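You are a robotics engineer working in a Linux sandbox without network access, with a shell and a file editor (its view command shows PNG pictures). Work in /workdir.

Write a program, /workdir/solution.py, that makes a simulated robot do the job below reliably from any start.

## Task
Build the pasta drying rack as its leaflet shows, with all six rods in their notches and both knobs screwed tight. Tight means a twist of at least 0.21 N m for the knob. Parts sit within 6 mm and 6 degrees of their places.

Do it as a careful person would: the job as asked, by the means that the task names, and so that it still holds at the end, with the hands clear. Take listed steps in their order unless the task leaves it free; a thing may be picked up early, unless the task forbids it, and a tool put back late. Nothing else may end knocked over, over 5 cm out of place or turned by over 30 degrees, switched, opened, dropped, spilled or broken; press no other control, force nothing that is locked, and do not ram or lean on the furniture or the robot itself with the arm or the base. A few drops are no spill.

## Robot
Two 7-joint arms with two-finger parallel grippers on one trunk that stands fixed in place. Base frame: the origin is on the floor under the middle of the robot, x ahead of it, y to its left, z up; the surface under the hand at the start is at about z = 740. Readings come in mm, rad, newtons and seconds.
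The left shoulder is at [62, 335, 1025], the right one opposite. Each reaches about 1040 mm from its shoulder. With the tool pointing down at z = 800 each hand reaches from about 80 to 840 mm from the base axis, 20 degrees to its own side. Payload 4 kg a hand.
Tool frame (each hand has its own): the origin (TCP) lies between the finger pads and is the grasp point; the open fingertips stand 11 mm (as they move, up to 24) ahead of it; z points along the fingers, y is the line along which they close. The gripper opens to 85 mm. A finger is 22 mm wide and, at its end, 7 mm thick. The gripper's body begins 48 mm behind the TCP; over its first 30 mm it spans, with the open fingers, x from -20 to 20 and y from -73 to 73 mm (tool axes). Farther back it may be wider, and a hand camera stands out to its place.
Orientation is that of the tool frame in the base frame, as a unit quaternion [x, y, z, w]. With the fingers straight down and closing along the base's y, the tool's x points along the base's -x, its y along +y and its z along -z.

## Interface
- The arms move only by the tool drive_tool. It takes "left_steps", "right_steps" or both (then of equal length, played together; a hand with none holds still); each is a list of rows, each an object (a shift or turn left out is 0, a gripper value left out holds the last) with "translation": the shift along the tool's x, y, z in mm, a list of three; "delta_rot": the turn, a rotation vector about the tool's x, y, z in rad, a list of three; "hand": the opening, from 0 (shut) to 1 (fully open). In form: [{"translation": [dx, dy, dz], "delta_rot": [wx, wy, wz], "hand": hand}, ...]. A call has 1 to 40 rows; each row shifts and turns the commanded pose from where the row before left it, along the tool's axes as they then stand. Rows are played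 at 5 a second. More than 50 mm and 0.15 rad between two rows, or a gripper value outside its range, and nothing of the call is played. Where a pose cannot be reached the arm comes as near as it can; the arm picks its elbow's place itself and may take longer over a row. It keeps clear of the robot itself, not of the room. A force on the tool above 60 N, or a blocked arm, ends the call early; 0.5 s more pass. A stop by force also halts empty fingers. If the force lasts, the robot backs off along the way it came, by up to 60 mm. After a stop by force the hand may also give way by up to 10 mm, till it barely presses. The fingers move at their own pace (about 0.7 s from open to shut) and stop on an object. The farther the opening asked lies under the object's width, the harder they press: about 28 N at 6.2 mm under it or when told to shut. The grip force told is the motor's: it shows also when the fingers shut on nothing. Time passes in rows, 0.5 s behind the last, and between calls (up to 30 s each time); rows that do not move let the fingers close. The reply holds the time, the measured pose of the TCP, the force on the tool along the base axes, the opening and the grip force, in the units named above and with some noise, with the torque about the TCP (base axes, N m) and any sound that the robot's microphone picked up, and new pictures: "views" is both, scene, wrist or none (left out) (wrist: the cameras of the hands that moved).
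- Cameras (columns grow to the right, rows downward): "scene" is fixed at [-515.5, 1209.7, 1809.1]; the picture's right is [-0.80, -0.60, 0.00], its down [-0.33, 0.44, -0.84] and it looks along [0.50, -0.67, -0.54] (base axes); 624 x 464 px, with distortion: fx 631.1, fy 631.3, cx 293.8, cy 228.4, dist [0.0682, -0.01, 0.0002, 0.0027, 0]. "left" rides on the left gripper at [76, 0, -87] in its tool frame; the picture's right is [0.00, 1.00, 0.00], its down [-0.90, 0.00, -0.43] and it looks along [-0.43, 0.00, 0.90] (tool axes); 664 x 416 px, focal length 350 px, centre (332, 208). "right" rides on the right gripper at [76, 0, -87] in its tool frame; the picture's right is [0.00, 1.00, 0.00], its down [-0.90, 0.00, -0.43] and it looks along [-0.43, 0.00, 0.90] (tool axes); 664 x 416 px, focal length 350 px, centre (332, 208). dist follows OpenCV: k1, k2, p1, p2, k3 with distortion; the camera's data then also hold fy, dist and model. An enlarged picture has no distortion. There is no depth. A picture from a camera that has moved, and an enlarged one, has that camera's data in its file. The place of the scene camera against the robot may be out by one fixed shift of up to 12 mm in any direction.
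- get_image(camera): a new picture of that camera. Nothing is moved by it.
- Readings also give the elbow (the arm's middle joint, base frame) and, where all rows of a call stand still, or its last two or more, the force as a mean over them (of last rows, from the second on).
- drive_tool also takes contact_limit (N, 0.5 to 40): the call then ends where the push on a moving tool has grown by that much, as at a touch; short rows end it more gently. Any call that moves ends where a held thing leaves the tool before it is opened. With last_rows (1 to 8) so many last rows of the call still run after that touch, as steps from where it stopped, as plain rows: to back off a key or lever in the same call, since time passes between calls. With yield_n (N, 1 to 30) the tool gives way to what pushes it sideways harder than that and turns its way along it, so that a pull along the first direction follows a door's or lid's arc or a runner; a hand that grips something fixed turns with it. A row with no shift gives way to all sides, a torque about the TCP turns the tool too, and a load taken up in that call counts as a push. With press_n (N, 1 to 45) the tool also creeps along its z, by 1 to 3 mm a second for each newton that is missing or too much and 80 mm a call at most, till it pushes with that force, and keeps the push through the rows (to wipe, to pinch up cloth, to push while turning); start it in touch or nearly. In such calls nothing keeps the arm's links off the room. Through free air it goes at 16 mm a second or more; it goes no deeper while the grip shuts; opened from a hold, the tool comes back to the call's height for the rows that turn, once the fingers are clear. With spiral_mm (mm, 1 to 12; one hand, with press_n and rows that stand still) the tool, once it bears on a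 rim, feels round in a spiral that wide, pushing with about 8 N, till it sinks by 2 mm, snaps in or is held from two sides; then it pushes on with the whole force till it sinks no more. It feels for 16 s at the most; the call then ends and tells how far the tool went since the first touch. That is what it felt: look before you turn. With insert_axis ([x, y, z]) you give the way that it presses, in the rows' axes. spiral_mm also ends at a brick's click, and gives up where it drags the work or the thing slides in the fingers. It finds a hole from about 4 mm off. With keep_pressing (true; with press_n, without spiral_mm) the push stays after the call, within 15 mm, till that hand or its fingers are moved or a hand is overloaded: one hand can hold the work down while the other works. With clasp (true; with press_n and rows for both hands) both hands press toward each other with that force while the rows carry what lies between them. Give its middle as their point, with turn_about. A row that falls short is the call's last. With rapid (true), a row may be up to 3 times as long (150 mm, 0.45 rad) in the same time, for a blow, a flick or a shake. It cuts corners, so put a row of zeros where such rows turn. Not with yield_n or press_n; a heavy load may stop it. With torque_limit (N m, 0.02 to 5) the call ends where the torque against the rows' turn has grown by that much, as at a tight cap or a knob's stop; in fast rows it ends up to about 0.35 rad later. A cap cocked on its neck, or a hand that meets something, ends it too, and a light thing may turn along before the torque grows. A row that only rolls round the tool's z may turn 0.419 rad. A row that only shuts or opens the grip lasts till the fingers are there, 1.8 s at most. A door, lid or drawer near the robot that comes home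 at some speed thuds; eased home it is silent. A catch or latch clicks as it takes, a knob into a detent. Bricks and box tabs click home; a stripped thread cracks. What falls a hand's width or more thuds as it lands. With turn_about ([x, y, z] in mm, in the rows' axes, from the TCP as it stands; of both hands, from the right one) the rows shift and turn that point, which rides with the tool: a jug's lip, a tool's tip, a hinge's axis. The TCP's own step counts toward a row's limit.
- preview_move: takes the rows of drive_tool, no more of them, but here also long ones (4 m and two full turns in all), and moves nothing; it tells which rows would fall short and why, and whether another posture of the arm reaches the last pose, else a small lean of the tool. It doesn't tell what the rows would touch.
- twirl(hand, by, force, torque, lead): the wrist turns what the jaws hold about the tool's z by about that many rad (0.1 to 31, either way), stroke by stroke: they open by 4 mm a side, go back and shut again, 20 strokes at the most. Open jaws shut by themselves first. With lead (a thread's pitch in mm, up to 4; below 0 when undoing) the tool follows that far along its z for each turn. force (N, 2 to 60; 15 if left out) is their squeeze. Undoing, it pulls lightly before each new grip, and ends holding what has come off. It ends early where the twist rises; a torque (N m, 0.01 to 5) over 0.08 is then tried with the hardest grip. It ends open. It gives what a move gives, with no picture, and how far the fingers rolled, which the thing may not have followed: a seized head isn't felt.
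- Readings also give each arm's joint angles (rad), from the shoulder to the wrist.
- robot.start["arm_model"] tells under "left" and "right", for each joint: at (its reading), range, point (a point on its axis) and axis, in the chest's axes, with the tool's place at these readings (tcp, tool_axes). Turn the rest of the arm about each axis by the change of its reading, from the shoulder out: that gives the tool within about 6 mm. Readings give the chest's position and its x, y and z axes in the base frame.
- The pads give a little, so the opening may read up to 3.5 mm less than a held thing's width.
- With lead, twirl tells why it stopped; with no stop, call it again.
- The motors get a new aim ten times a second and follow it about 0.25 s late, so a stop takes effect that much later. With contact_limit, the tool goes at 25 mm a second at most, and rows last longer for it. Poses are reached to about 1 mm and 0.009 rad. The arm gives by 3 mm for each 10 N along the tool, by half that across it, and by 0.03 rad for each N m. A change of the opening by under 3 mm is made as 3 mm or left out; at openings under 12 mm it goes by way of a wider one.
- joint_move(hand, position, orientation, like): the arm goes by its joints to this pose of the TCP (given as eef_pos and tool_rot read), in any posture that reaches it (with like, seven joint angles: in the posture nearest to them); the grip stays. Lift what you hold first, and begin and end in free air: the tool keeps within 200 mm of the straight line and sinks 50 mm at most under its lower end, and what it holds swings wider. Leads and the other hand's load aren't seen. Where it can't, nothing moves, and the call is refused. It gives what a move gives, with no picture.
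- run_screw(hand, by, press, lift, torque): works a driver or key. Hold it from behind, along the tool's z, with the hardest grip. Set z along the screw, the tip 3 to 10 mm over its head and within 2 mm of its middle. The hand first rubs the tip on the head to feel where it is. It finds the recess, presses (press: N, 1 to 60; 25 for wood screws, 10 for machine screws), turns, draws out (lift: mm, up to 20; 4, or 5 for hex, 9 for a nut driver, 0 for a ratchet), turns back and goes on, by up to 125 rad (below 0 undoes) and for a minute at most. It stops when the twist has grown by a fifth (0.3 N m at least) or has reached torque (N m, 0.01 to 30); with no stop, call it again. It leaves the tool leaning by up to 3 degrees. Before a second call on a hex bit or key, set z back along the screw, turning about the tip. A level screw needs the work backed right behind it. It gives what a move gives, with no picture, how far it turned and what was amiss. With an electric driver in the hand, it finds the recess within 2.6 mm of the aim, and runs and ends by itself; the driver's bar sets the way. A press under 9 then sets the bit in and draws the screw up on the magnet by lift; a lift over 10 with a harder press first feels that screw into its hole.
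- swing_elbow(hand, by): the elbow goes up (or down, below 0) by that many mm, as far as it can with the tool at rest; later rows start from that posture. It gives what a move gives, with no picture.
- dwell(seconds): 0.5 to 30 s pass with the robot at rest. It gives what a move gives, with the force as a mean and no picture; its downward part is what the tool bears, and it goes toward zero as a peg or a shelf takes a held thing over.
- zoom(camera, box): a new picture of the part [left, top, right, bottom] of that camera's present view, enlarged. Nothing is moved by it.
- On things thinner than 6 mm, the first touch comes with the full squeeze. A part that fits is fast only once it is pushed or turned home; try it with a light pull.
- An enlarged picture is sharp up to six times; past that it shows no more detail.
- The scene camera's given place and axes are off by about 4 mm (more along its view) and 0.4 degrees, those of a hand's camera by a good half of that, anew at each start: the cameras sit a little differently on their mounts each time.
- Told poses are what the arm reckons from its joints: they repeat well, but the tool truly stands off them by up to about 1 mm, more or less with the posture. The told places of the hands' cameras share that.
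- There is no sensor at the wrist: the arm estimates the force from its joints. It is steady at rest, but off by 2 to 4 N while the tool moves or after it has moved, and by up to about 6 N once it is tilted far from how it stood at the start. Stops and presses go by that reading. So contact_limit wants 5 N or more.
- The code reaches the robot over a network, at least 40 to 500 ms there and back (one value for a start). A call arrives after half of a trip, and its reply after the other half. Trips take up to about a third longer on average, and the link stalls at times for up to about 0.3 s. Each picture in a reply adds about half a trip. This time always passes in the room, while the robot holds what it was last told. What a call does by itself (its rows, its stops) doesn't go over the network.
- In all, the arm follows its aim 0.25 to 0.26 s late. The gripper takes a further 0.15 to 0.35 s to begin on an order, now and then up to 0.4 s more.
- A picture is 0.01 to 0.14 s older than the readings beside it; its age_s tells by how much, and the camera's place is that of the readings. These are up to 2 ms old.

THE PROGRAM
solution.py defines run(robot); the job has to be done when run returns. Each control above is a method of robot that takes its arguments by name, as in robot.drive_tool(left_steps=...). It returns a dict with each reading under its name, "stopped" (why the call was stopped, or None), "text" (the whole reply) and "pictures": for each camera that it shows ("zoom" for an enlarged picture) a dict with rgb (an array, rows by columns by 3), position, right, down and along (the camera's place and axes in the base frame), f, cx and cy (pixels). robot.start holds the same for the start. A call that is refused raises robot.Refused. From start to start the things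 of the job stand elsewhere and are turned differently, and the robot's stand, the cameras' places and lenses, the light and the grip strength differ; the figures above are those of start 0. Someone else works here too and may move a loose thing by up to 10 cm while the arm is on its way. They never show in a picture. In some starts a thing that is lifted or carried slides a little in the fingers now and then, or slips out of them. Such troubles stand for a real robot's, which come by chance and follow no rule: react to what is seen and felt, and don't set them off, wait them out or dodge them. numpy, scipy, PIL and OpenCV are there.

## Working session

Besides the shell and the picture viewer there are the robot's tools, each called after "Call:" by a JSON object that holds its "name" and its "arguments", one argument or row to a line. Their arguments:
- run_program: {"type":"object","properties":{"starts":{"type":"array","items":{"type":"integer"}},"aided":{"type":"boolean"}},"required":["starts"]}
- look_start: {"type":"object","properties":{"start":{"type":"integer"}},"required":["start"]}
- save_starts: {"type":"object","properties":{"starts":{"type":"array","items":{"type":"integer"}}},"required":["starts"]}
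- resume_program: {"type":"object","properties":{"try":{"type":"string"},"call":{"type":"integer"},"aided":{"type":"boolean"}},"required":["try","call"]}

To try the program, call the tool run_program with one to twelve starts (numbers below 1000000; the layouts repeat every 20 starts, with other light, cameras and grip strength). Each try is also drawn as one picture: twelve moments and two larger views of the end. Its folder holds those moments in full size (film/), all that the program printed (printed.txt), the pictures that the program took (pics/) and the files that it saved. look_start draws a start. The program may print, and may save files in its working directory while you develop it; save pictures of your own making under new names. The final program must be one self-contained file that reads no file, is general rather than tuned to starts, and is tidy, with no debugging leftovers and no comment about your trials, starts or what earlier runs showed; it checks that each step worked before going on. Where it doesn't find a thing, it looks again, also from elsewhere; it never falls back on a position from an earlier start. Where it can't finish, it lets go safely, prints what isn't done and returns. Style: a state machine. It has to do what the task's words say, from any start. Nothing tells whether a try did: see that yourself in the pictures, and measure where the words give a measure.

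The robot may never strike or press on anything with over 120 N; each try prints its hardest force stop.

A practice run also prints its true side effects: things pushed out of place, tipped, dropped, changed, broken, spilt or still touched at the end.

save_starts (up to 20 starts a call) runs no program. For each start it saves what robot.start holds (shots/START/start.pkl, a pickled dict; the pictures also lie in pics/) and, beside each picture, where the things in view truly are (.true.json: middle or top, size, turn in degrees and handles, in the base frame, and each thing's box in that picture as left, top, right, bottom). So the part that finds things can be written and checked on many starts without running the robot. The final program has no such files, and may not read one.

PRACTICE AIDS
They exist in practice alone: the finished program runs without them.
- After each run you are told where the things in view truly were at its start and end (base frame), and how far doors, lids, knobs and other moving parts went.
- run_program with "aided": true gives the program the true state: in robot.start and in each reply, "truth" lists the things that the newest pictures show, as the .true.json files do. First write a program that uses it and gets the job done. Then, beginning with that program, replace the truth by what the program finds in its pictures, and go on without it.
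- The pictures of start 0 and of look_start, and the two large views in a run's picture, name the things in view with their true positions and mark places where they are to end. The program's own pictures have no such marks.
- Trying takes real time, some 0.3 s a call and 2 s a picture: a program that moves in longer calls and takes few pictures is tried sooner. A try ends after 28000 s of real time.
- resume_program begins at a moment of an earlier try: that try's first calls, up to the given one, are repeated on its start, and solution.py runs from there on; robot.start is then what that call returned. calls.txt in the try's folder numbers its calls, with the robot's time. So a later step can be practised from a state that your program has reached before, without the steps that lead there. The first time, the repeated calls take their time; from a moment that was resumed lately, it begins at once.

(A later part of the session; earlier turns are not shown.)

```bash
cd /workdir; tail -n 20 dev/p7_job.py; cat dev/p6_find.py
```

```text
        if self.plan and self.plan.pick.hand.load:
            self.plan.put, self.plan.slot = self.plan.pick, None
            return State.LAY_DOWN
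        return State.SURVEY

    def finish(self):
        """Set down what is still held, by feel, and stand both arms clear."""
        if self.way_out:
            self.leave()
        for hand in self.place.hands:
            if hand.load:
                hand.nudge((TABLE_Z - hand.tool[2, 3]) * UP, 5, contact_limit=TOUCH)
                self.let_go(self.plan.pick)
        for hand in self.place.hands:
            self.place.park(hand)
        return State.END


def run(robot):
    Job(robot).run()


# ----------------------------------------------------------------------------
# Finding things on the table
# ----------------------------------------------------------------------------

SURE, SEEN, LIKELY = 0.66, 0.55, 0.45  # shares of a shape's edges that pictures bear out
IN_SIGHT = 150.0  # the length of edge that tells whether a bar is there


def ramp(values, low, high):
    return np.clip((values - low) / (high - low), 0, 1)


class Plane:
    """Pictures laid flat on a level plane: for each cell its edge, how light it is and what colour it has."""

    CELL = 2.0
    XS, YS = np.arange(150, 860, CELL), np.arange(-520, 800, CELL)

    def __init__(self, views, z, screens=()):
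        points = np.stack(np.broadcast_arrays(self.XS, self.YS[:, None], z), -1)
        layers = sum(self.lay_flat(view, points, screens) for view in views)
        layers /= np.maximum(layers[..., :1], 1)
        left, top, width, height = cv2.boundingRect((layers[..., 0] > 0).astype(np.uint8))
        self.layers = layers[top:top + height + 1, left:left + width + 1]
        self.corner = np.array([self.XS[left], self.YS[top]])
        self.z = z

    @staticmethod
    def lay_flat(view, points, screens):
        coarse = points[1::3, 1::3]
        seen = view.sees(coarse.reshape(-1, 3), screens).reshape(coarse.shape[:2]).astype(np.uint8)
        seen = cv2.resize(cv2.erode(seen, np.ones((2, 2))), points.shape[1::-1], interpolation=cv2.INTER_NEAREST) > 0
        pixels = np.clip(view.project(points)[0], -9, 9999)
        colour = np.log(view.sample(view.smooth, pixels) - 12)
        gx, gy = (cv2.Sobel(colour, -1, *order) / 8 for order in ((1, 0), (0, 1)))
        power = (gx ** 2 + gy ** 2).sum(-1) + 0.07 ** 2
        warmth, light = cv2.split(view.sample(view.tones, pixels))
        layers = [seen, (gx ** 2 - gy ** 2).sum(-1) / power, 2 * (gx * gy).sum(-1) / power,
                  ramp(warmth, -0.42, -0.25), ramp(-warmth, 0.48, 0.62) * ramp(light, -0.9, -0.5), light]
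        return np.stack(layers, -1).astype(np.float32) * seen[..., None]

    def sweep(self, yaws, scores, count, apart):
        """The best (score, pose) of some score maps over all places and yaws, lying well apart."""
        found = []
        for yaw in yaws:
            rot = turn("z", -yaw)[:2, :2]
            corners = np.array([(0, 0), (1, 0), (0, 1), (1, 1)]) * self.layers.shape[1::-1] @ rot.T
            size = np.ceil(np.ptp(corners, axis=0)).astype(int)
            layers = [cv2.warpAffine(self.layers[..., k:k + 3], np.c_[rot, -corners.min(0)], size) for k in (0, 3)]
            score = scores(Layers(*cv2.split(layers[0]), *cv2.split(layers[1]), yaw))
            rows, columns = np.nonzero((score >= cv2.dilate(score, np.ones((7, 25)))) & (score > 0.1))
            for k in np.argsort(-score[rows, columns])[:count]:
                x, y = self.corner + self.CELL * ((columns[k], rows[k]) + corners.min(0)) @ rot
                found.append((score[rows[k], columns[k]], shift(x, y, self.z) @ turn("z", yaw)))
        return distinct(found, apart)[:count]


def distinct(found, apart):
    """The best of scored poses, leaving out those within apart = (along, across, degrees) of a better one."""
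    kept, inverses = [], np.empty((0, 4, 4))
    for score, pose in sorted(found, key=lambda each: -each[0]):
        offsets = np.abs(inverses @ pose)
        if not (np.c_[offsets[:, :2, 3], np.degrees(np.arctan2(offsets[:, 1, 0], offsets[:, 0, 0]))] <= apart).all(1).any():
            kept.append((score, pose))
            inverses = np.r_[inverses, [inv(pose)]]
    return kept


class Layers:
    """A plane's maps, turned so that a yaw runs along their rows. What no picture shows counts as undecided."""

    def __init__(self, seen, cos, sin, wood, blue, light, yaw):
        edge = cos * np.float32(np.cos(np.radians(2 * yaw))) + sin * np.float32(np.sin(np.radians(2 * yaw)))
        unseen = 1 - seen
        self.along = cv2.dilate(np.maximum(-edge, 0), np.ones((2, 1))) + 0.25 * unseen
        self.across = cv2.dilate(np.maximum(edge, 0), np.ones((1, 2))) + 0.25 * unseen
        self.seen, self.wood, self.blue, self.light = seen, wood + 0.5 * unseen, blue + 0.3 * unseen, light

    @staticmethod
    def mean(layer, length, width, *offsets):
        """The mean over a rectangle round each cell, or one map for each offset (mm) of the rectangle."""
        mean = cv2.blur(layer, [2 * int(side / Plane.CELL / 2) + 1 for side in (length, width)])
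        return [np.roll(mean, (round(-y / Plane.CELL), round(-x / Plane.CELL)), (0, 1)) for x, y in offsets] or mean

    def outline(self, length, width, slack=0):
        """How well the sides and ends of a rectangle show."""
        sides = self.mean(self.along, 0.85 * length, 0, (0, width / 2), (0, -width / 2))
        across = cv2.dilate(self.across, np.ones((1, int(2 * slack / Plane.CELL) + 1)))
        ends = self.mean(across, 0, 0.8 * width, (length / 2, 0), (-length / 2, 0))
        return np.sqrt(np.abs(sides[0] * sides[1])) * (0.4 + 0.3 * (ends[0] + ends[1]))

    def base(self):
        return self.outline(280, 170, 2) * self.mean(self.wood, 270, 160)

    def board(self):
        return self.outline(330, 260, 2) * ramp(self.mean(self.blue, 320, 250), 0.05, 0.35)

    def bar(self):
        return np.max([self.outline(222, width, 8) * self.mean(self.wood, 200, width - 5) ** 2
                       for width in (12, 20, 24, 28, 36)], 0)

    def leaflet(self):
        """Its lower edge runs across the rows, with the table before it and at both ends."""
        front, sheet = self.mean(self.wood, 12, 400, (-9, 0), (9, 0))
        ends = self.mean(self.wood, 12, 30, (9, 228), (9, -228))
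        table = self.mean(self.wood, 40, 60, (-25, 0))[0]
        return np.maximum(front - sheet, 0) * (1 + ends[0] + ends[1]) / 3 * table * (1 - self.mean(self.blue, 40, 400, (25, 0))[0])

    def knob(self):
        """A grey spot on the table, darker or less like wood than what is round it."""
        light, wood, blue = (self.mean(layer, 20, 20) for layer in (self.light, self.wood, self.blue))
        darker = np.tanh(3 * (self.mean(self.light, 6, 6, *circle(25, 12)) - light))
        contrast = np.maximum(darker, 0.8 * (self.mean(self.wood, 6, 6, *circle(25, 12)) - wood)).mean(0)
        table = ramp(self.mean(self.wood + self.blue, 80, 80), 0.2, 0.55)
        return contrast * table * (1 - wood) * (1 - 0.5 * blue) * self.mean(self.seen, 24, 24) ** 2


def best_fit(views, shape, guesses, deviation, screens):
    """The best of the fits from these guesses, of which the likeliest are fitted a second time."""
    fits = sorted((Fit(views, shape, guess, deviation, screens) for guess in guesses), key=Fit.gain)
    return max((Fit(views, shape, fit.pose, deviation / 2, screens) for fit in fits[-3:]), key=Fit.gain)


def level_fit(views, shape, guess, screens):
    """The fit of a thing that stands flat on the table."""
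    return best_fit(views, shape, [guess], spread((4, 4, 1.5), (0.2, 0.2, 1.5)), screens)


def find_boards(views):
    places = Plane(views, TRAY_Z).sweep(np.arange(-21, 22, 1.5), Layers.board, 2, (250, 200, 90))
    fits = [level_fit(views, BOARD, pose, ()) for _, pose in places]
    return [Tray(fit.pose, CRADLES if fit.pose[1, 3] < 50 else RIM) for fit in fits if fit.support > 0.4]


def find_leaflet(views):
    places = Plane(views, TABLE_Z).sweep(np.arange(-36, 37, 1.5), Layers.leaflet, 6, (60, 300, 90))
    return next((pose @ turn("z", -90) @ turn("x", -29) for _, pose in places if pose[0, 3] > 520), None)


def find_base(views, guesses, cargo, screens):
    """The base's fit, near one of the guesses or anywhere else; cargo is what stands on it, in its frame."""
    places = Plane(views, TABLE_Z + 18, screens).sweep(np.arange(0, 180, 1.5), Layers.base, 4, (40, 40, 15))
    fits = [level_fit(views, BASE, guess, screens + [(shape, guess @ pose) for shape, pose in cargo])
            for guess in guesses + [pose @ shift(z=36) for _, pose in places]]
    return max(fits, key=Fit.merit, default=None)


def bar_places(views, z, screens):
    """Where some bar seems to lie with its top at about this height, likeliest first: the top's middle, x along it."""
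    found = []
    for view in views:
        found += Plane([view], z, screens).sweep(range(0, 180, 2), Layers.bar, 14, (70, 12, 12))
    return [pose for _, pose in distinct(found, (25, 10, 6))]


@functools.cache
def lying(kind):
    """A bar's ways to lie with its top in the origin and its length along x."""
    ways = [turn("z", flip - heading(rest[:3, :3] @ kind.shape.axis)) @ shift(z=-2 * rest[2, 3]) @ rest
            for rest in kind.rests for flip in (0, 180) if rest[2, 3] < 20]
    return ways[:1] if kind in (RODS, KEEPERS) else ways


def fit_bar(views, kind, guesses, along, across, degrees, screens):
    """The best fit from these guesses, with deviations along and across the bar and of its direction."""
    axis = kind.shape.axis
    deviation = spread(np.where(axis, along, across), np.where(axis, 6.0, degrees))
    return best_fit(views, kind.shape, guesses, deviation, screens)


def levelled(views, fit, screens):
    """A bar's roll shows poorly, and one that lies mostly lies on a side: prefer such a fit if it is about as good."""
    shape, up = fit.shape, fit.pose[2, :3]
    if shape is ROD or abs(up @ shape.axis) > 0.5:
        return fit
    sides = np.eye(3)[shape.axis == 0]
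    roll = np.radians((heading(sides @ up) + 45) % 90 - 45)
    guess = fit.pose @ twist(np.r_[0, 0, 0, roll * np.cross(*sides)])
    level = best_fit(views, shape, [guess], spread(3.5, 1.0 - 0.3 * shape.axis), screens)
    return level if level.gain() > 0.85 * fit.gain() else fit


def refit(views, part, screens):
    """Fit a part anew, also as it might be mistaken: a bar end for end, rolled over or shifted along."""
    if part.kind is KNOBS:
        guesses = [part.pose @ turn("z", phase) for phase in (-15, 0, 15)]
        return best_fit(views, KNOB, guesses, spread(2.5, (5, 5, 6)), screens)
    turns = [frame((inv(lying(part.kind)[0]) @ way)[:3, :3]) for way in lying(part.kind)]
    guesses = [part.pose @ shift(*slide * part.kind.shape.axis) @ rot for slide in (-11, 0, 11) for rot in turns]
    return levelled(views, fit_bar(views, part.kind, guesses, 4.0, 3.0, 1.2, screens), screens)


def confirm(views, part, screens):
    """Fit a part that should lie within a few millimetres of where it is thought to be."""
    if part.kind is KNOBS:
        return refit(views, part, screens)
    return levelled(views, best_fit(views, part.kind.shape, [part.pose], spread(2.5, 1.3), screens), screens)


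def likeness(views, kind, fit, screens):
    """How well a fitted bar shows in wide pictures: by its edges, and by being of its own sort of wood all over."""
    offsets = np.diag(kind.shape.extent * (1 - kind.shape.axis)) / 2
    points = apply(fit.pose, (part_balls(kind.shape)[:, None, :3] + np.r_[offsets, -offsets]).reshape(-1, 3))
    tones = np.vstack([view.sample(view.tones, view.project(points[:, None])[0])[view.sees(points, screens), 0]
                       for view in views])
    if len(tones) < len(points) / 2:
        return 0.0
    pale = ramp(np.median(tones @ (2, 1)), -0.65, -0.1)
    wood = ramp(tones[:, 0], -0.42, -0.28).mean()
    return fit.merit() * wood * min(1.0, 0.4 + 1.2 * (1 - pale if kind is ARMS else pale))


def overlap(points, bodies):
    """Do many of these points lie in one of the bodies?"""
    return any((Clutter([body]).gaps(np.c_[points, np.zeros(len(points))]) < 5).mean() > 0.4 for body in bodies)


def select(scored, wanted, bodies, least):
    """Of scored parts the best that take up no other thing's room, and no more of a kind than are wanted."""
    parts = []
    for score, part in sorted(scored, key=lambda each: -each[0]):
        core = apply(part.pose, part_balls(part.kind.shape)[:, :3])
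        if (score > least and part.kind in lacking(wanted, parts)
                and not overlap(core, bodies + [other.body for other in parts])):
            parts.append(part)
    return parts


def lacking(wanted, parts):
    """The wanted kinds (one entry for each part) that are left when these parts are counted."""
    return list((Counter(wanted) - Counter(part.kind for part in parts)).elements())


def find_bars(views, wanted, z, tilt, screens, rivals):
    """Bars of the wanted kinds at about this height and up to about this tilt, or better ones of the scored rivals."""
    line = np.linspace(-100, 100, 9)[:, None] * X - 7 * UP
    scored = list(rivals)
    for place in bar_places(views, z, screens)[:12 + 2 * len(wanted)]:
        sure = select(scored, wanted, screens, SURE)
        if not overlap(apply(place, line), screens + [part.body for part in sure]):
            for kind in dict.fromkeys(lacking(wanted, sure)):
                fit = fit_bar(views, kind, [place @ way for way in lying(kind)], 8.0, 3.5 + tilt, tilt, screens)
                scored.append((likeness(views, kind, fit, screens), Part(kind, fit.pose)))
    parts = select(scored, wanted, screens, LIKELY)
    for part in parts:
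        part.pose = refit(views, part, screens + [other.body for other in parts if other is not part]).pose
    return parts


def dark_ball(views, middle, reach, screens=()):
    """Where within reach of this point the pictures best show a knob's dark outline, and how well."""
    steps = np.linspace(-reach, reach, 23)
    points = middle + np.stack(np.meshgrid(steps, steps, steps), -1).reshape(-1, len(steps), 3)
    scores = []
    for view in views:
        if not view.sees(middle + 14 * np.r_[np.eye(3), -np.eye(3)[:2]], screens).all():
            continue
        pixels, depth = view.project(points)
        zoom, corner = 2 * depth.mean() / view.focal, view.project(middle)[0]
        patch = cv2.warpAffine(view.smooth[..., 0], np.c_[zoom * np.eye(2), 130 - zoom * corner], (260, 260),
                               borderMode=cv2.BORDER_REPLICATE)
        slope = np.dstack([cv2.Sobel(np.log(cv2.blur(patch, (2, 2))), -1, *order) for order in ((1, 0), (0, 1))])
        rim = 0
        for ray in np.array(circle(1.0)):
            stretch = cv2.line(np.zeros((75, 75), np.uint8), *np.rint(37 + np.outer((28, 36), ray)).astype(int), 1)
            rim += cv2.dilate(np.tanh(np.maximum(slope @ ray, 0) * max(0.75, 0.6 * zoom)) ** 2, stretch, borderValue=0)
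        scores.append(view.sample(cv2.blur(rim / 24, (5, 5)), 130 + zoom * (pixels - corner)))
    if not scores:
        return 0.0, middle
    score = np.mean(scores, 0) * (1 - 0.05 * (norm(points - middle) / reach) ** 2)
    return score.max(), points.reshape(-1, 3)[np.argmax(score)]


def find_knobs(views, z, screens):
    """What may be knobs at about this height, scored; how they lie takes a closer look."""
    scored = []
    for spot, place in Plane(views, z, screens).sweep([0], Layers.knob, 8, (25, 25, 90)):
        outline, middle = dark_ball(views, place[:3, 3], 16, screens)
        if middle[0] > NEAREST_TABLE + 10:
            scored.append((np.sqrt(spot * outline), Part(KNOBS, shift(*middle), sure=False)))
    return scored


def fit_knob(views, middle, screens):
    """The fit of a knob that lies any way round near this point."""
    for reach in (28, 8):
        middle = dark_ball(views, middle, reach)[1]
    turns = [turn("z", yaw) @ turn("y", tilt) @ turn("z", phase) for tilt in range(0, 181, 30) for phase in (0, 22.5)
             for yaw in np.linspace(0, 360, max(1, round(12 * np.sin(np.radians(tilt)))), endpoint=False)]
    return best_fit(views, KNOB, [shift(*middle) @ rot for rot in turns], spread(1.8, (9, 9, 7)), screens)


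class Finder:
    """Looks over the table and tells the workplace what lies where."""

    TARGETS = {"right": [(510, -290), (390, -140)],
               "left": [(620, 130), (430, 120), (390, 350), (390, 560), (560, 480)]}

    def __init__(self, place):
        self.place = place
        self.uncalibrated = list(place.hands)
        self.surveys = 0
        self.phantoms = []

    def survey(self):
        place = self.place
        sights = self.overview()
        views = [view for _, view in sights]
        self.find_rack(views)
        for hand in list(self.uncalibrated):
            self.calibrate(hand)
        for hand, view in sights:
            view.camera = view.tool @ hand.mount
        self.find_parts(views)
        self.find_trays(views)

    def overview(self):
        """Wide pictures of the whole table, (hand, view); each time from somewhat other places."""
        place, sights = self.place, []
        aside = np.array([*circle(35, 5)[2 * self.surveys % 5], 0]) * (self.surveys > 0)
        self.surveys += 1
        for hand in reversed(place.hands):
            targets = [((*target, TRAY_Z) + aside, 450) for target in self.TARGETS[hand.side]]
            if hand.side == "left" and place.built:
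                targets += [(apply(place.base, (x, 0, 150)), 330) for x in (-70, 70)]
            for target, reach in targets:
                if place.visit(hand, place.vantages(hand, target, reach, (165, 180, 195), (0, 10, 20), (180,))):
                    sights.append((hand, hand.look()))
        return sights

    def find_rack(self, views):
        place = self.place
        leaflet = find_leaflet(views)
        place.leaflet = place.leaflet if leaflet is None else leaflet
        if place.leaflet is None:
            raise Lost("the leaflet is not in sight")
        cargo = [(part.kind.shape, inv(place.base) @ part.pose) for part in place.built]
        fit = find_base(views, [] if place.base is None else [place.base], cargo, [(LEAFLET, place.leaflet)])
        if not fit or fit.support < 0.4:
            raise Lost("the base is not in sight")
        if place.base is None:
            place.base = fit.pose
        place.move_rack(nearest_twin(fit.pose, HALF_TURNS, place.base) @ inv(place.base))

    def calibrate(self, hand):
        """Look at the base from all round to learn how the camera sits on the hand."""
        place, views = self.place, []
        middle = place.base[:3, 3] - 15 * UP
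        for yaw, reach, bearings in ((0, 300, (180,)), (90, 240, (90, 135)), (180, 300, (180, 0)), (270, 240, (270, 225))):
            yaws = (yaw - 20, yaw, yaw + 20)
            options = (place.vantages(hand, middle, reach, yaws, (15, 30), bearings)
                       or place.vantages(hand, middle, reach + 40, yaws, (20, 40), (heading(hand.arm.shoulder - middle),)))
            if place.visit(hand, options):
                views.append(hand.look())
        pose = calibrate(hand, views, BASE, place.base, spread((5, 5, 1), (0.15, 0.15, 3)))
        place.move_rack(pose @ inv(place.base))
        self.uncalibrated.remove(hand)

    def find_trays(self, views):
        known = {tray.fence: tray for tray in self.place.trays}
        for tray in find_boards(views):
            if tray.fence not in known or gap(tray.pose, known[tray.fence].pose)[0] > 10:
                known[tray.fence] = tray
                tray.line_up(self.place.loose)
        self.place.trays = list(known.values())

    def find_parts(self, views):
        """Find again the parts that lie where they did or in their seats, then search for the others."""
        place = self.place
        for slot in place.slots:
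            if slot.part and slot.kind is not KNOBS and not place.bears(slot):
                fit = confirm(views, slot.part, place.screens(slot.part))
                if fit.length > IN_SIGHT and fit.support < LIKELY:
                    slot.part = None
        wanted = [slot.kind for slot in place.slots if not slot.part]
        seated = [Part(slot.kind, place.seat(slot), sure=False) for slot in place.open_slots()]
        scored = [self.recognise(views, part) for part in place.loose + seated if part.kind is not KNOBS]
        scored += [(1.0, Part(KNOBS, part.pose, part.failed, sure=False)) for part in place.loose if part.kind is KNOBS]
        place.loose = select(scored, wanted, [], SURE)
        for z, tilt in ((TRAY_Z + 19, 1.5), (TRAY_Z + 30, 6.0), (place.base[2, 3] + 175, 5.0), (TRAY_Z + 55, 9.0)):
            if bars := [kind for kind in lacking(wanted, place.loose) if kind is not KNOBS]:
                place.loose += filter(place.holds_up, find_bars(views, bars, z, tilt, place.screens(), scored))
        for z in (TRAY_Z + 10, place.base[2, 3] + 185):
            if knobs := [kind for kind in lacking(wanted, place.loose) if kind is KNOBS]:
                scored = [(score * 0.8 ** sum(norm(part.pose[:3, 3] - each) < 25 for each in self.phantoms), part)
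                          for score, part in find_knobs(views, z, place.screens()) if place.holds_up(part)]
                place.loose += select(scored, knobs, place.screens(), LIKELY)

    def recognise(self, views, part):
        """How well wide pictures show a bar where it is thought to be, and the bar as they show it."""
        screens = self.place.screens(part)
        fit = confirm(views, part, screens)
        return likeness(views, part.kind, fit, screens), Part(part.kind, fit.pose, part.failed, part.sure)

    def close_views(self, points, reach, screens=()):
        """Up to three enlarged pictures of the points from well different sides, past the screens."""
        place, middle = self.place, points.mean(0)
        hand = place.hands[int(middle[1] < -100)]
        options = [option for option in place.vantages(hand, middle, reach, range(60, 301, 40), (15, 35), range(0, 360, 45))
                   if not any(hidden(shape, pose, (option[1] @ hand.mount)[:3, 3], middle[None] + 20 * UP)[0]
                              for shape, pose in screens)]
        views = []
        while len(views) < 3 and place.visit(hand, sorted(options, key=lambda each: each[0] + norm(each[2] - hand.joints))):
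            views.append(hand.look(points))
            options = [option for option in options
                       if angle(views[-1].camera[:3, 3] - middle, (option[1] @ hand.mount)[:3, 3] - middle) > 32]
        return views

    def inspect(self, part):
        """Take a close look at a part; is it there?"""
        screens, middle = self.place.screens(part), part.pose[:3, 3]
        if part.kind is KNOBS:
            fit = fit_knob(self.close_views(middle + 32 * np.r_[np.eye(3), -np.eye(3)], 220, screens), middle, screens)
        else:
            fit = refit(self.close_views(part.corners, 280, screens), part, screens)
        if fit.merit() < SEEN:
            self.phantoms.append(middle)
            return False
        part.pose, part.sure = fit.pose, True
        part.normalise()
        return True
```

```bash
cd /workdir; cat dev/p4_parts.py dev/p5_plan.py
```

```text
# ----------------------------------------------------------------------------
# The parts: how they are held, how they rest and where they belong
# ----------------------------------------------------------------------------

TABLE_Z = 740.0
NEAREST_TABLE = 200.0
TRAY_Z = 750.0
BASE_HEIGHT = 54.0
FINGER_HALF_WIDTH = 11.0
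KNOB_FLATS = 29.8
KNOB_OPENING = 45.0
CRADLE_X = np.arange(-141.0, 45.0, 37.0)


@dataclass(eq=False)
class Grasp:
    """The tool's pose in a part's frame, the pads' distance when shut and open, and how little it is liked."""
    tool: np.ndarray
    width: float
    opening: float
    cost: float
    seats: bool


def pinch(tip, approach, across, width, cost, play=11.0, seats=True):
    tool = frame(np.c_[np.cross(across, approach), across, approach], tip - fingertip(width) * approach)
    return Grasp(tool, width, width + play, cost, seats)


def bar_grasps(shape, faces, tilts, toes, middle=0.0, best_tilt=0.0, play=11.0):
    """Grasps across a bar from these faces, leaning along it, with the fingertips short of the far face by a toe."""
    along, half = shape.axis, np.rint(shape.extent)
    grasps = []
    for toe, face, tilt, flip in itertools.product(toes, faces, tilts, (1, -1)):
        cos, sin = np.cos(np.radians(tilt)), np.sin(np.radians(tilt))
        approach, across = -cos * face - sin * along, flip * np.cross(along, face)
        camera_high = best_tilt and np.cross(across, approach) @ along > 0
        tip = middle * along + face * (toe - half @ abs(face) + FINGER_HALF_WIDTH * abs(sin))
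        cost = abs(tilt - best_tilt) / 12 + (2.0 if camera_high else 0.0) + (toe - toes[0]) / 2
        grasps.append(pinch(tip, approach, across, 2 * half @ abs(across), cost, play))
    return grasps


def knob_grasps():
    """Grasps on two pairs of lobes, from the head to screw it on and from all round to turn it over; and on its faces."""
    grasps = []
    for phase, tilt in itertools.product(np.arange(22.5, 360, 45), range(-165, 181, 15)):
        rot = (turn("z", phase) @ turn("y", tilt))[:3, :3]
        depth = 7.0 if tilt == 0 else 6.0 if abs(tilt) % 90 == 0 else 3.0
        grasps.append(pinch(3 * UP - depth * rot[:, 2], -rot[:, 2], rot[:, 1], KNOB_FLATS,
                            min(abs(tilt), 45) / 15, seats=tilt == 0))
    for (x, y), flip in itertools.product(circle(1.0), (1, -1)):
        grasps.append(pinch(-6 * np.array([x, y, 0]), -np.array([x, y, 0]), flip * UP, 20.0, 3.0, seats=False))
    return grasps


@dataclass(eq=False)
class Kind:
    """A sort of part. Heights are over its seat."""
    name: str
    shape: Shape
    grasps: list
    twins: list  # turns after which it fits its place as before
    rests: list  # its poses on a level top
    nose: list  # its points that go in first
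    sights: list  # offsets of the tool (x, y, up) from which its place shows past it
    hover: float  # the height at which it passes over everything
    entry: float  # the height at which it has to fit
    home: float = 6.0  # the height below which it counts as in
    stop: float = -2.0  # the height down to which it is driven
    pace: float = 2.5  # the mm a row at which it is driven there
    play: tuple = (0.8, 0.7)  # the steps along the tool's x and y by which its way in is sought


def resting(shape, *turns):
    return [shift(z=-np.round(apply(rot, shape.corners)[:, 2].min())) @ rot for rot in turns]


HALF_TURNS = [LEVEL, turn("z", 180)]
POSTS = Kind("post", POST, bar_grasps(POST, (X, -X, Y, -Y), range(0, 56, 5), (3, 7), middle=-42.0, best_tilt=40.0),
             twins=HALF_TURNS, rests=resting(POST, turn("x", 90), turn("y", 90)),
             nose=[(0, 0, -112)], sights=[(0, 25, 0), (0, 0, -12)], hover=61.0, entry=36.0)
ARMS = Kind("notched arm", ARM, bar_grasps(ARM, (UP, -UP, X, -X), range(-45, 46, 15), (3, 7)),
            twins=[LEVEL], rests=resting(ARM, *[turn("y", roll) for roll in (0, 90, -90, 180)], turn("x", 90)),
            nose=[(0, -10, -11), (0, 10, -11)], sights=[(-25, 36, 0), (-25, -36, -8)], hover=62.0, entry=29.0)
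RODS = Kind("rod", ROD, bar_grasps(ROD, (Y,), range(-30, 31, 10), (-4.5, 1.2)),
            twins=[LEVEL, turn("y", 180)], rests=resting(ROD, turn("x", 90)),
            nose=[(0, 0, -110), (0, 0, 110)], sights=[(-75, 0, 0), (55, 0, -30)], hover=70.0, entry=12.0,
            home=4.5, play=(2.6, 1.3))
KEEPERS = Kind("keeper strip", KEEPER, bar_grasps(KEEPER, (UP,), range(-30, 31, 10), (-3, 1.2, 3), play=6.5),
               twins=HALF_TURNS, rests=resting(KEEPER, LEVEL),
               nose=[(0, -10, -5), (0, 10, -5)], sights=[(-25, 36, 0), (-25, -36, -10)], hover=42.0, entry=7.0,
               home=4.5)
KNOBS = Kind("knob", KNOB, knob_grasps(),
             twins=[turn("z", yaw) for yaw in range(0, 360, 45)],
             rests=resting(KNOB, LEVEL, *[turn("y", 90) @ turn("z", phase) for phase in np.arange(22.5, 360, 45)]),
             nose=[(0, 0, -10)], sights=[(-35, 25, 0), (-35, -25, -14)], hover=36.0, entry=12.0,
             home=9.0, stop=2.0, pace=1.0)
KINDS = (POSTS, ARMS, RODS, KEEPERS, KNOBS)


@dataclass(eq=False)
class Part:
    """A part, where it was last seen, the (hand, grasp) pairs that failed on it there, and whether it was seen well."""
    kind: Kind
    pose: np.ndarray
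    failed: tuple = ()
    sure: bool = True

    @property
    def body(self):
        return self.kind.shape, self.pose

    @property
    def corners(self):
        return apply(self.pose, self.kind.shape.corners)

    def normalise(self):
        """Of the poses that look alike, take the one whose own top is uppermost."""
        up = self.pose[2, :3]
        if self.kind is RODS:
            self.pose = self.pose @ turn("z", heading(up) - 90)
        elif self.kind is KEEPERS and up[2] < 0:
            self.pose = self.pose @ turn("y", 180)


@dataclass
class Tray:
    """One of the blue boards that the parts come on."""
    pose: np.ndarray
    fence: Shape

    def covers(self, points, margin=0.0):
        return (np.abs(apply(inv(self.pose), points)[:, :2]) < BOARD.extent[:2] + margin).all(1)

    def line_up(self, parts):
        """The rim's parallel edges are easily mistaken for each other; rods in their cradles settle its place."""
        rods = [apply(inv(self.pose), part.pose[:3, 3]) for part in parts if part.kind is RODS]
        misses = [min(x - CRADLE_X, key=abs) for x, y, z in rods if abs(y) < 20 and z < 25]
        if self.fence is CRADLES and len(misses) > 2:
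            self.pose = self.pose @ shift(np.median(misses))


@dataclass(eq=False)
class Slot:
    """A place in the rack, in the base's frame. Places of one step may be filled in any order."""
    step: int
    kind: Kind
    pose: np.ndarray
    end: int = 0
    part: Part = None
    tight: bool = False

    @property
    def done(self):
        return bool(self.part) and (self.tight or self.kind is not KNOBS)


def rack_slots():
    """The leaflet's steps. The rods go in from the middle outward, which keeps the loose arms balanced."""
    slots = []
    for step, kind, height in ((0, POSTS, 76), (1, ARMS, 155), (5, KEEPERS, 171), (6, KNOBS, 186)):
        slots += [Slot(step, kind, turn("z", 180 * end) @ shift(-SOCKET_X, 0, height), end) for end in (0, 1)]
    for y in NOTCH_Y:
        slots.append(Slot(2 + int(abs(y) // 34), RODS, shift(0, y, 160) @ turn("z", 90) @ turn("x", 90)))
    return sorted(slots, key=lambda slot: slot.step)


# ----------------------------------------------------------------------------
# The workplace: what stands where, ways through it, and choosing grasps
# ----------------------------------------------------------------------------

LIFT = 70.0
TRAVEL_MARGIN = 30.0
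NEAREST_WALL = -455.0
COVERED = 20.0
UNSLID = (3.5, 4.0)
REST = {"left": (-0.5, -0.2, 0.0, 1.2, 0.0, 1.2), "right": (0.0, -0.2, 0.0, 1.2, 0.0, 1.2)}


def room_shape(wall):
    """The robot's own mast with its head, the side wall, and the far wall with its shelf."""
    shape = Shape("room").solid((-300, -25, 0), (-30, 25, 2000)).solid((-300, -50, 1440), (30, 50, 2000))
    shape.solid((-300, -1200, 0), (1500, wall, 2000))
    return shape.solid((980, -900, 0), (1500, 1500, 2000)).solid((800, -900, 1200), (1500, 1500, 2000))


UNSEEN = Shape("anything not yet seen").solid((NEAREST_TABLE, -550, 0), (1200, 800, 810))
UNSEEN.solid((620, -550, 0), (1200, 800, 1010))
PEDESTAL_RADIUS = 75.0


@dataclass
class Access:
    """A way for a hand to hold a part at some pose; the empty hand comes and goes by the offset door."""
    hand: Hand
    grasp: Grasp
    pose: np.ndarray
    door: np.ndarray
    joints: np.ndarray
    cost: float


@dataclass
class Plan:
    """One carry of a part: into a slot or, without one, to a place where it can be gripped anew."""
    part: Part
    pick: Access
    put: Access
    slot: Slot


class Workplace:
    """What is known of the things on the table, and moves that keep clear of them."""

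    def __init__(self, robot):
        self.robot = robot
        self.hands = [Hand(robot, "left"), Hand(robot, "right")]
        elbow, _, tool = self.hands[1].arm.forward(self.hands[1].joints)
        self.room = room_shape(min(NEAREST_WALL, elbow[1] - 45, tool[1, 3] - 60))
        self.base, self.leaflet = None, None
        self.loose, self.trays = [], []
        self.slots = rack_slots()

    @property
    def built(self):
        return [slot.part for slot in self.slots if slot.part]

    def bodies(self, without=None):
        """The base and the parts that are in no hand, as (shape, pose)."""
        base = [] if self.base is None else [(BASE, self.base)]
        return base + [part.body for part in self.loose + self.built if part is not without]

    def screens(self, without=None):
        """What may hide a part from a camera."""
        return self.bodies(without) + [(LEAFLET, self.leaflet)]

    def open_slots(self):
        """The slots of the first step that is not done."""
        steps = [slot.step for slot in self.slots if not slot.done]
        return [slot for slot in self.slots if not slot.done and slot.step == steps[0]]

    def supports(self, slot):
        """The parts that a slot's part is to sit on, the one that shows best first."""
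        filled = {(each.kind, each.end): each.part for each in self.slots}
        if slot.kind is RODS:
            return [filled[ARMS, 0], filled[ARMS, 1]]
        kinds = {POSTS: (), ARMS: (POSTS,), KEEPERS: (ARMS, POSTS), KNOBS: (KEEPERS, POSTS)}[slot.kind]
        return [filled[kind, slot.end] for kind in kinds]

    def bears(self, slot):
        """Does another part sit on this slot's part?"""
        return any(other.part and slot.part in self.supports(other) for other in self.slots)

    def holds_up(self, part):
        """Does the part reach down to the table or to another thing, so that it can be resting there?"""
        balls = placed(part.pose, part_balls(part.kind.shape))
        return min((balls[:, 2] - balls[:, 3]).min() - TRAY_Z, Clutter(self.bodies()).gaps(balls).min()) < 20

    def seat(self, slot, like=LEVEL):
        """Where the slot's part is to sit on its supports as they stand: the twin pose nearest to like."""
        pose, parts = self.base @ slot.pose, self.supports(slot)
        if slot.kind is RODS:
            y = slot.pose[1, 3]
            near, far = apply(parts[0].pose, (-5, y, 5)), apply(parts[1].pose, (-5, -y, 5))
            skew = heading(far - near) - heading(pose[:3, 2])
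            pose = shift(*(near + far) / 2) @ turn("z", skew) @ frame(pose[:3, :3])
        elif parts:
            pose[:3, 3] = apply(parts[-1].pose, (0, 0, 97)) + (slot.pose[2, 3] - 173) * UP
        return nearest_twin(pose, slot.kind.twins, like)

    def misfit(self, slot, part):
        """How far a part is from the slot's seat, in mm and degrees; a rod or knob may be turned about its axis."""
        seat = self.seat(slot, part.pose)
        mm, degrees = gap(seat, part.pose)
        return mm, angle(seat[:3, 2], part.pose[:3, 2]) if part.kind in (RODS, KNOBS) else degrees

    def move_rack(self, change):
        self.base = change @ self.base
        for part in self.built:
            part.pose = change @ part.pose

    def clutter(self, without=None):
        fixed = [(tray.fence, tray.pose) for tray in self.trays] + [(self.room, LEVEL)]
        fixed.append((UNSEEN, LEVEL) if self.leaflet is None else (LEAFLET, self.leaflet))
        return Clutter(self.bodies(without) + fixed)

    def pedestal_gaps(self, balls):
        offsets = [balls[..., :3] - hand.arm.shoulder for hand in self.hands]
        distances = [np.hypot(norm(each[..., :2]), np.maximum(each[..., 2], 0)) for each in offsets]
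        return np.minimum(*distances) - PEDESTAL_RADIUS - balls[..., 3]

    def other(self, hand):
        return self.hands[hand is self.hands[0]]

    def gaps(self, hand, postures):
        """The least gap between the arm, with what it holds, and anything else, in each posture."""
        own = hand_balls(round(hand.width))
        if hand.load:
            swings = [turn("y", swing) @ hand.load.pose for swing in ((0,) if hand.load.sure else (0, 45, 90, -45))]
            own = np.vstack([own, *(placed(pose, part_balls(hand.load.kind.shape)) for pose in swings)])
        balls = []
        for joints in postures:
            elbow, wrist, tool = hand.arm.forward(joints)
            balls.append(np.vstack([placed(tool, own), link_balls(hand.arm.shoulder, elbow, wrist)]))
        balls = np.array(balls)
        other = self.other(hand)
        elbow, wrist, tool = other.arm.forward(np.r_[REST[other.side], 0.0])
        idle = np.vstack([link_balls(other.arm.shoulder, elbow, wrist), link_balls(wrist, wrist, tool[:3, 3])[6:]])
        between = (norm(balls[..., None, :3] - idle[:, :3]) - idle[:, 3]).min(-1) - balls[..., 3] - 20
        least = np.min([self.clutter().gaps(balls), balls[..., 2] - balls[..., 3] - TRAY_Z, between], (0, 2))
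        return np.minimum(least, self.pedestal_gaps(balls[:, :len(own)]).min(1) + TRAVEL_MARGIN / 2)

    def posture(self, hand, tool):
        """The easiest clear posture for a pose in free air, and its cost; None if there is none."""
        joints, _, strain = hand.arm.solve(tool)
        strain = strain + 0.25 * np.abs(joints - hand.joints).max(1)
        order = [k for k in np.argsort(strain)[:8] if np.isfinite(strain[k])]
        for k, room in zip(order, self.gaps(hand, joints[order]) if order else ()):
            if room > TRAVEL_MARGIN:
                return joints[k], strain[k]
        return None

    def within_reach(self, hand, tool, margin=8.0):
        """Can the tool go straight to this nearby pose?"""
        joints, _, strain = hand.arm.solve(tool)
        change = np.where(np.isfinite(strain), np.abs(joints - hand.joints).max(1), np.inf)
        if change.min() > 0.9:
            return False
        return self.gaps(hand, np.linspace(hand.joints, joints[np.argmin(change)], 5)[1:]).min() > margin

    def detours(self, hand, joints):
        """Postures near this one that stand higher or farther back."""
        tool = hand.arm.forward(joints)[2]
        found = []
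        for pose in ([shift(z=rise) @ tool for rise in (60, 130, 210, 300)]
                     + [shift(z=rise) @ tool @ shift(z=-130) for rise in (0, 130)]):
            options, _, strain = hand.arm.solve(pose)
            change = np.abs(options - joints).max(1)
            for k in {np.argmin(change + share * strain) for share in (0.1, 1.0)}:
                if np.isfinite(strain[k]) and change[k] < 1.8:
                    found.append(options[k])
        found += [joints - (0, back, 0, out, 0, 0, 0) for back, out in ((0.3, 0), (0.6, 0), (0, 0.6), (0.3, 0.8), (0.6, 0.4))
                  if joints[3] - out > 0.2]
        return [joints] + [each for each in found if hand.arm.is_regular(each)]

    def route(self, hand, goal):
        """The shortest chain of postures to the goal whose straight joint paths keep clear."""
        start = hand.joints
        outs, ins = self.detours(hand, start), self.detours(hand, goal)
        ends = self.gaps(hand, [start, goal]) - 3
        checked = {}

        def slack(a, b):
            """The margin that a leg keeps, apart from what it cannot keep near the route's ends."""
            if (id(a), id(b)) not in checked:
                path = np.linspace(a, b, int(np.abs(b - a).max() / 0.05) + 2)
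                gaps = self.gaps(hand, path)
                excused = gaps >= np.minimum(*[end + 50 * np.abs(path - q).max(1) for end, q in zip(ends, (start, goal))])
                checked[id(a), id(b)] = gaps[~excused].min(initial=np.inf)
            return checked[id(a), id(b)]

        tall = [np.r_[REST[hand.side], end[6]] for end in (start, goal)]
        chains = [[start] + [a] * (a is not start) + between + [b] * (b is not goal) + [goal]
                  for a in outs for b in ins for between in ([], tall)]
        chains.sort(key=lambda chain: (np.abs(np.diff(chain, axis=0)).max(1) + 0.3).sum())
        margins = TRAVEL_MARGIN * np.array((1.7, 1, 0.5) if hand.load else (1, 0.5))
        for margin, chain in itertools.product(margins, chains):
            if all(slack(a, b) >= margin for a, b in zip(chain, chain[1:])):
                return chain
        raise Blocked(f"no clear way for the {hand.side} arm")

    def travel(self, hand, tool, like):
        """Take the tool through free air to a pose, in about this posture, after the other arm has made room."""
        options, _, strain = hand.arm.solve(tool)
        if not np.isfinite(strain).any():
            raise Blocked(f"a pose is out of the {hand.side} arm's reach")
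        self.park(self.other(hand))
        self.follow(hand, tool, options[np.argmin(np.where(np.isfinite(strain), norm(options - like), np.inf))])

    def visit(self, hand, vantages):
        """Go, with open fingers, to the first of these vantages to which there is a way; was there one?"""
        for _, tool, joints in vantages[:5]:
            with contextlib.suppress(Blocked):
                self.travel(hand, tool, joints)
                hand.grip(85)
                return True
        return False

    def follow(self, hand, tool, joints):
        for station in self.route(hand, joints)[1:-1]:
            hand.stride(station)
        hand.stride(joints, tool)

    def park(self, hand):
        """Stand an idle arm up tall, out of the other's way."""
        joints = np.r_[REST[hand.side], np.clip(hand.joints[6], -1.6, 1.6)]
        if np.abs(hand.joints - joints)[[1, 3, 5]].max() > 0.2:
            self.follow(hand, hand.arm.forward(joints)[2], joints)

    def vantages(self, hand, target, reach, yaws=range(0, 360, 30), leans=(0,), bearings=(0,)):
        """The reachable ones of these poses to look at the target from, easiest first: (cost, tool, joints)."""
        options = []
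        for yaw, lean, bearing in itertools.product(yaws, leans, bearings):
            tool = hand.viewpoint(target, reach, yaw, lean, bearing)
            if found := self.posture(hand, tool):
                options.append((found[1], tool, found[0]))
        return sorted(options, key=lambda option: option[0])

    def access(self, hand, grasp, shape, pose, rise, clutter):
        """Can the hand hold a part at this pose, stand higher by rise with it, and come and go without it?"""
        tool = pose @ grasp.tool
        if tool[2, 2] > -0.3 or abs(tool[2, 1]) > 0.6:
            return None
        joints, elbows, strain = hand.arm.solve(tool)
        if not np.isfinite(strain).any():
            return None
        heights = apply(pose, shape.corners)[:, 2]
        doors = [LIFT * UP]
        if heights.max() > tool[2, 3] + 40:
            doors = [25 * UP - 45 * unit(tool[:3, 2] * (1, 1, 0)), (heights.max() + 45 - tool[2, 3]) * UP]
        own = hand_balls(grasp.opening)
        fingers = own[:, 3] < 8
        floor = self.ground(apply(tool, own[:, :3]), 4.0) + np.where(fingers, 0.3, 5.0)
        for door in doors:
            tools = [tool, shift(z=rise) @ tool, shift(*door) @ tool]
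            solutions = [(joints, elbows, strain)] + [hand.arm.solve(each) for each in tools[1:]]
            worst = np.max([np.where(np.abs(each[0] - joints).max(1) < 1, each[2], np.inf) for each in solutions], 0)
            if not np.isfinite(worst).any():
                continue
            balls = np.array([placed(each, own) for each in tools])
            room = clutter.gaps(balls) - np.where(fingers, 0.5, 5.0)
            if min(room.min(), (balls[..., 2] - balls[..., 3] - floor).min(), self.pedestal_gaps(balls).min()) < 0:
                continue
            tightness = 2.0 / (1 + room[:, fingers].min()) + 10.0 / (5 + room[:, ~fingers].min())
            for k in np.argsort(worst)[:4]:
                links = [link_balls(hand.arm.shoulder, solution[1][k], each[:3, 3] - hand.arm.wrist * each[:3, 2])
                         for solution, each in zip(solutions, tools)]
                if np.isfinite(worst[k]) and clutter.gaps(np.array(links)).min() > 20:
                    return Access(hand, grasp, pose, door, joints[k], worst[k] + tightness + grasp.cost / 2)
        return None

    def accesses(self, kind, poses, rise, pairs, clutter):
        """The best access to any of the poses for each of the pairs (hand, grasp) that has one."""
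        found = {}
        for pair, pose in itertools.product(pairs, poses):
            access = self.access(*pair, kind.shape, pose, rise, clutter)
            if access and (pair not in found or access.cost < found[pair].cost):
                found[pair] = access
        return found

    def as_held(self, access, pose, rise):
        """The access for the part as it now sits in the hand; None if it has slid so that there is none."""
        hand, shape = access.hand, access.hand.load.kind.shape
        grasp = replace(access.grasp, tool=inv(hand.load.pose))
        if within(gap(grasp.tool, access.grasp.tool), UNSLID):
            return access
        return None if shape is KNOB else self.access(hand, grasp, shape, pose, rise, self.clutter())

    def seat_accesses(self, slot, pairs, clutter):
        poses = [self.base @ slot.pose @ twin for twin in slot.kind.twins]
        return self.accesses(slot.kind, poses, slot.kind.hover, [pair for pair in pairs if pair[1].seats], clutter)

    def pick_accesses(self, part):
        pairs = [pair for pair in itertools.product(self.hands, part.kind.grasps) if pair not in part.failed]
        clutter = self.clutter(part)
        found = self.accesses(part.kind, [part.pose], LIFT, pairs, clutter)
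        if clutter.gaps(placed(shift(z=15) @ part.pose, part_balls(part.kind.shape))).min() < -5:
            for access in found.values():
                access.cost += COVERED
        return found

    def direct_plan(self, parts, slots):
        """The cheapest way to take one of the parts to one of the slots in a single grip."""
        plans = []
        picks = {part: self.pick_accesses(part) for part in parts}
        pairs = list(dict.fromkeys(pair for found in picks.values() for pair in found))
        for slot in slots:
            seats = self.seat_accesses(slot, pairs, self.clutter(parts[0] if len(parts) == 1 else None))
            plans += [Plan(part, found[pair], seats[pair], slot)
                      for part, found in picks.items() for pair in found if pair in seats]
        return min(plans, key=lambda plan: plan.pick.cost + plan.put.cost, default=None)

    def tightening_plan(self, slot):
        """A grip on a knob that sits on its stud."""
        pairs = [(hand, grasp) for hand in self.hands for grasp in KNOBS.grasps if grasp.seats]
        found = self.accesses(KNOBS, [slot.part.pose], LIFT, pairs, self.clutter(slot.part)).values()
        return min((Plan(slot.part, each, each, slot) for each in found), key=lambda plan: plan.pick.cost, default=None)

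    def ground(self, points, margin=0.0):
        """The height of the top under the points."""
        heights = np.full(len(points), TABLE_Z)
        for tray in self.trays:
            heights[tray.covers(points, margin)] = TRAY_Z
        return heights

    def free_rests(self, part):
        """Poses in which the part could be laid down, at a few free and level places that lie well apart."""
        clutter, balls = self.clutter(part), part_balls(part.kind.shape)
        grid = np.array([(x, y, TRAY_Z + 10, 0) for x in range(330, 600, 20) for y in range(-100, 620, 20)], float)
        rim = np.array([(x, y, 0) for x, y in circle(16, 4)])
        front = max((tray.pose[0, 3] - BOARD.extent[0] for tray in self.trays), default=330) + 20
        poses, spots = [], []
        for spot in grid[np.argsort(norm(grid[:, :2] - (440, 300)) / 5 - np.minimum(clutter.gaps(grid), 70))]:
            if len(spots) == 7 or any(norm(spot - taken) < 70 for taken in spots):
                continue
            count = len(poses)
            for yaw, rest in itertools.product(range(0, 360, 30), part.kind.rests):
                pose = shift(*spot[:2], self.ground(spot[None, :3])[0]) @ turn("z", yaw) @ rest
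                body = placed(pose, balls)
                under = (body[:, None, :3] + rim).reshape(-1, 3)
                if np.ptp(self.ground(under)) == 0 and under[:, 0].min() > front and clutter.gaps(body).min() > 14:
                    poses.append(pose)
            if len(poses) > count:
                spots.append(spot)
        return poses

    def regrasp_plan(self, part, slots):
        """The first leg of the shortest chain of picking up and laying down that ends in one of the slots."""
        kind, clutter, rests = part.kind, self.clutter(part), self.free_rests(part)
        pairs = list(itertools.product(self.hands, kind.grasps))
        picks = self.pick_accesses(part)
        first_legs = [self.accesses(kind, [pose], LIFT, picks, clutter) for pose in rests]
        to_go = {}
        for slot in slots:
            for pair, access in self.seat_accesses(slot, pairs, clutter).items():
                to_go[pair] = min(to_go.get(pair, np.inf), access.cost)
        for _ in range(3):
            plans, farther = [], dict(to_go)
            onward = [min((to_go[pair] + access.cost for pair, access
                           in self.accesses(kind, [pose], LIFT, to_go, clutter).items()), default=np.inf)
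                      for pose in rests]
            for cost, legs in zip(onward, first_legs):
                plans += [(cost + picks[pair].cost + leg.cost + leg.pose[2, 3] / 25, Plan(part, picks[pair], leg, None))
                          for pair, leg in legs.items() if np.isfinite(cost)]
            if plans:
                return min(plans, key=lambda plan: plan[0])[1]
            for cost, pose in zip(onward, rests):
                for pair, access in self.accesses(kind, [pose], LIFT, pairs * int(np.isfinite(cost)), clutter).items():
                    farther[pair] = min(farther.get(pair, np.inf), cost + access.cost)
            to_go = farther
        return None
```

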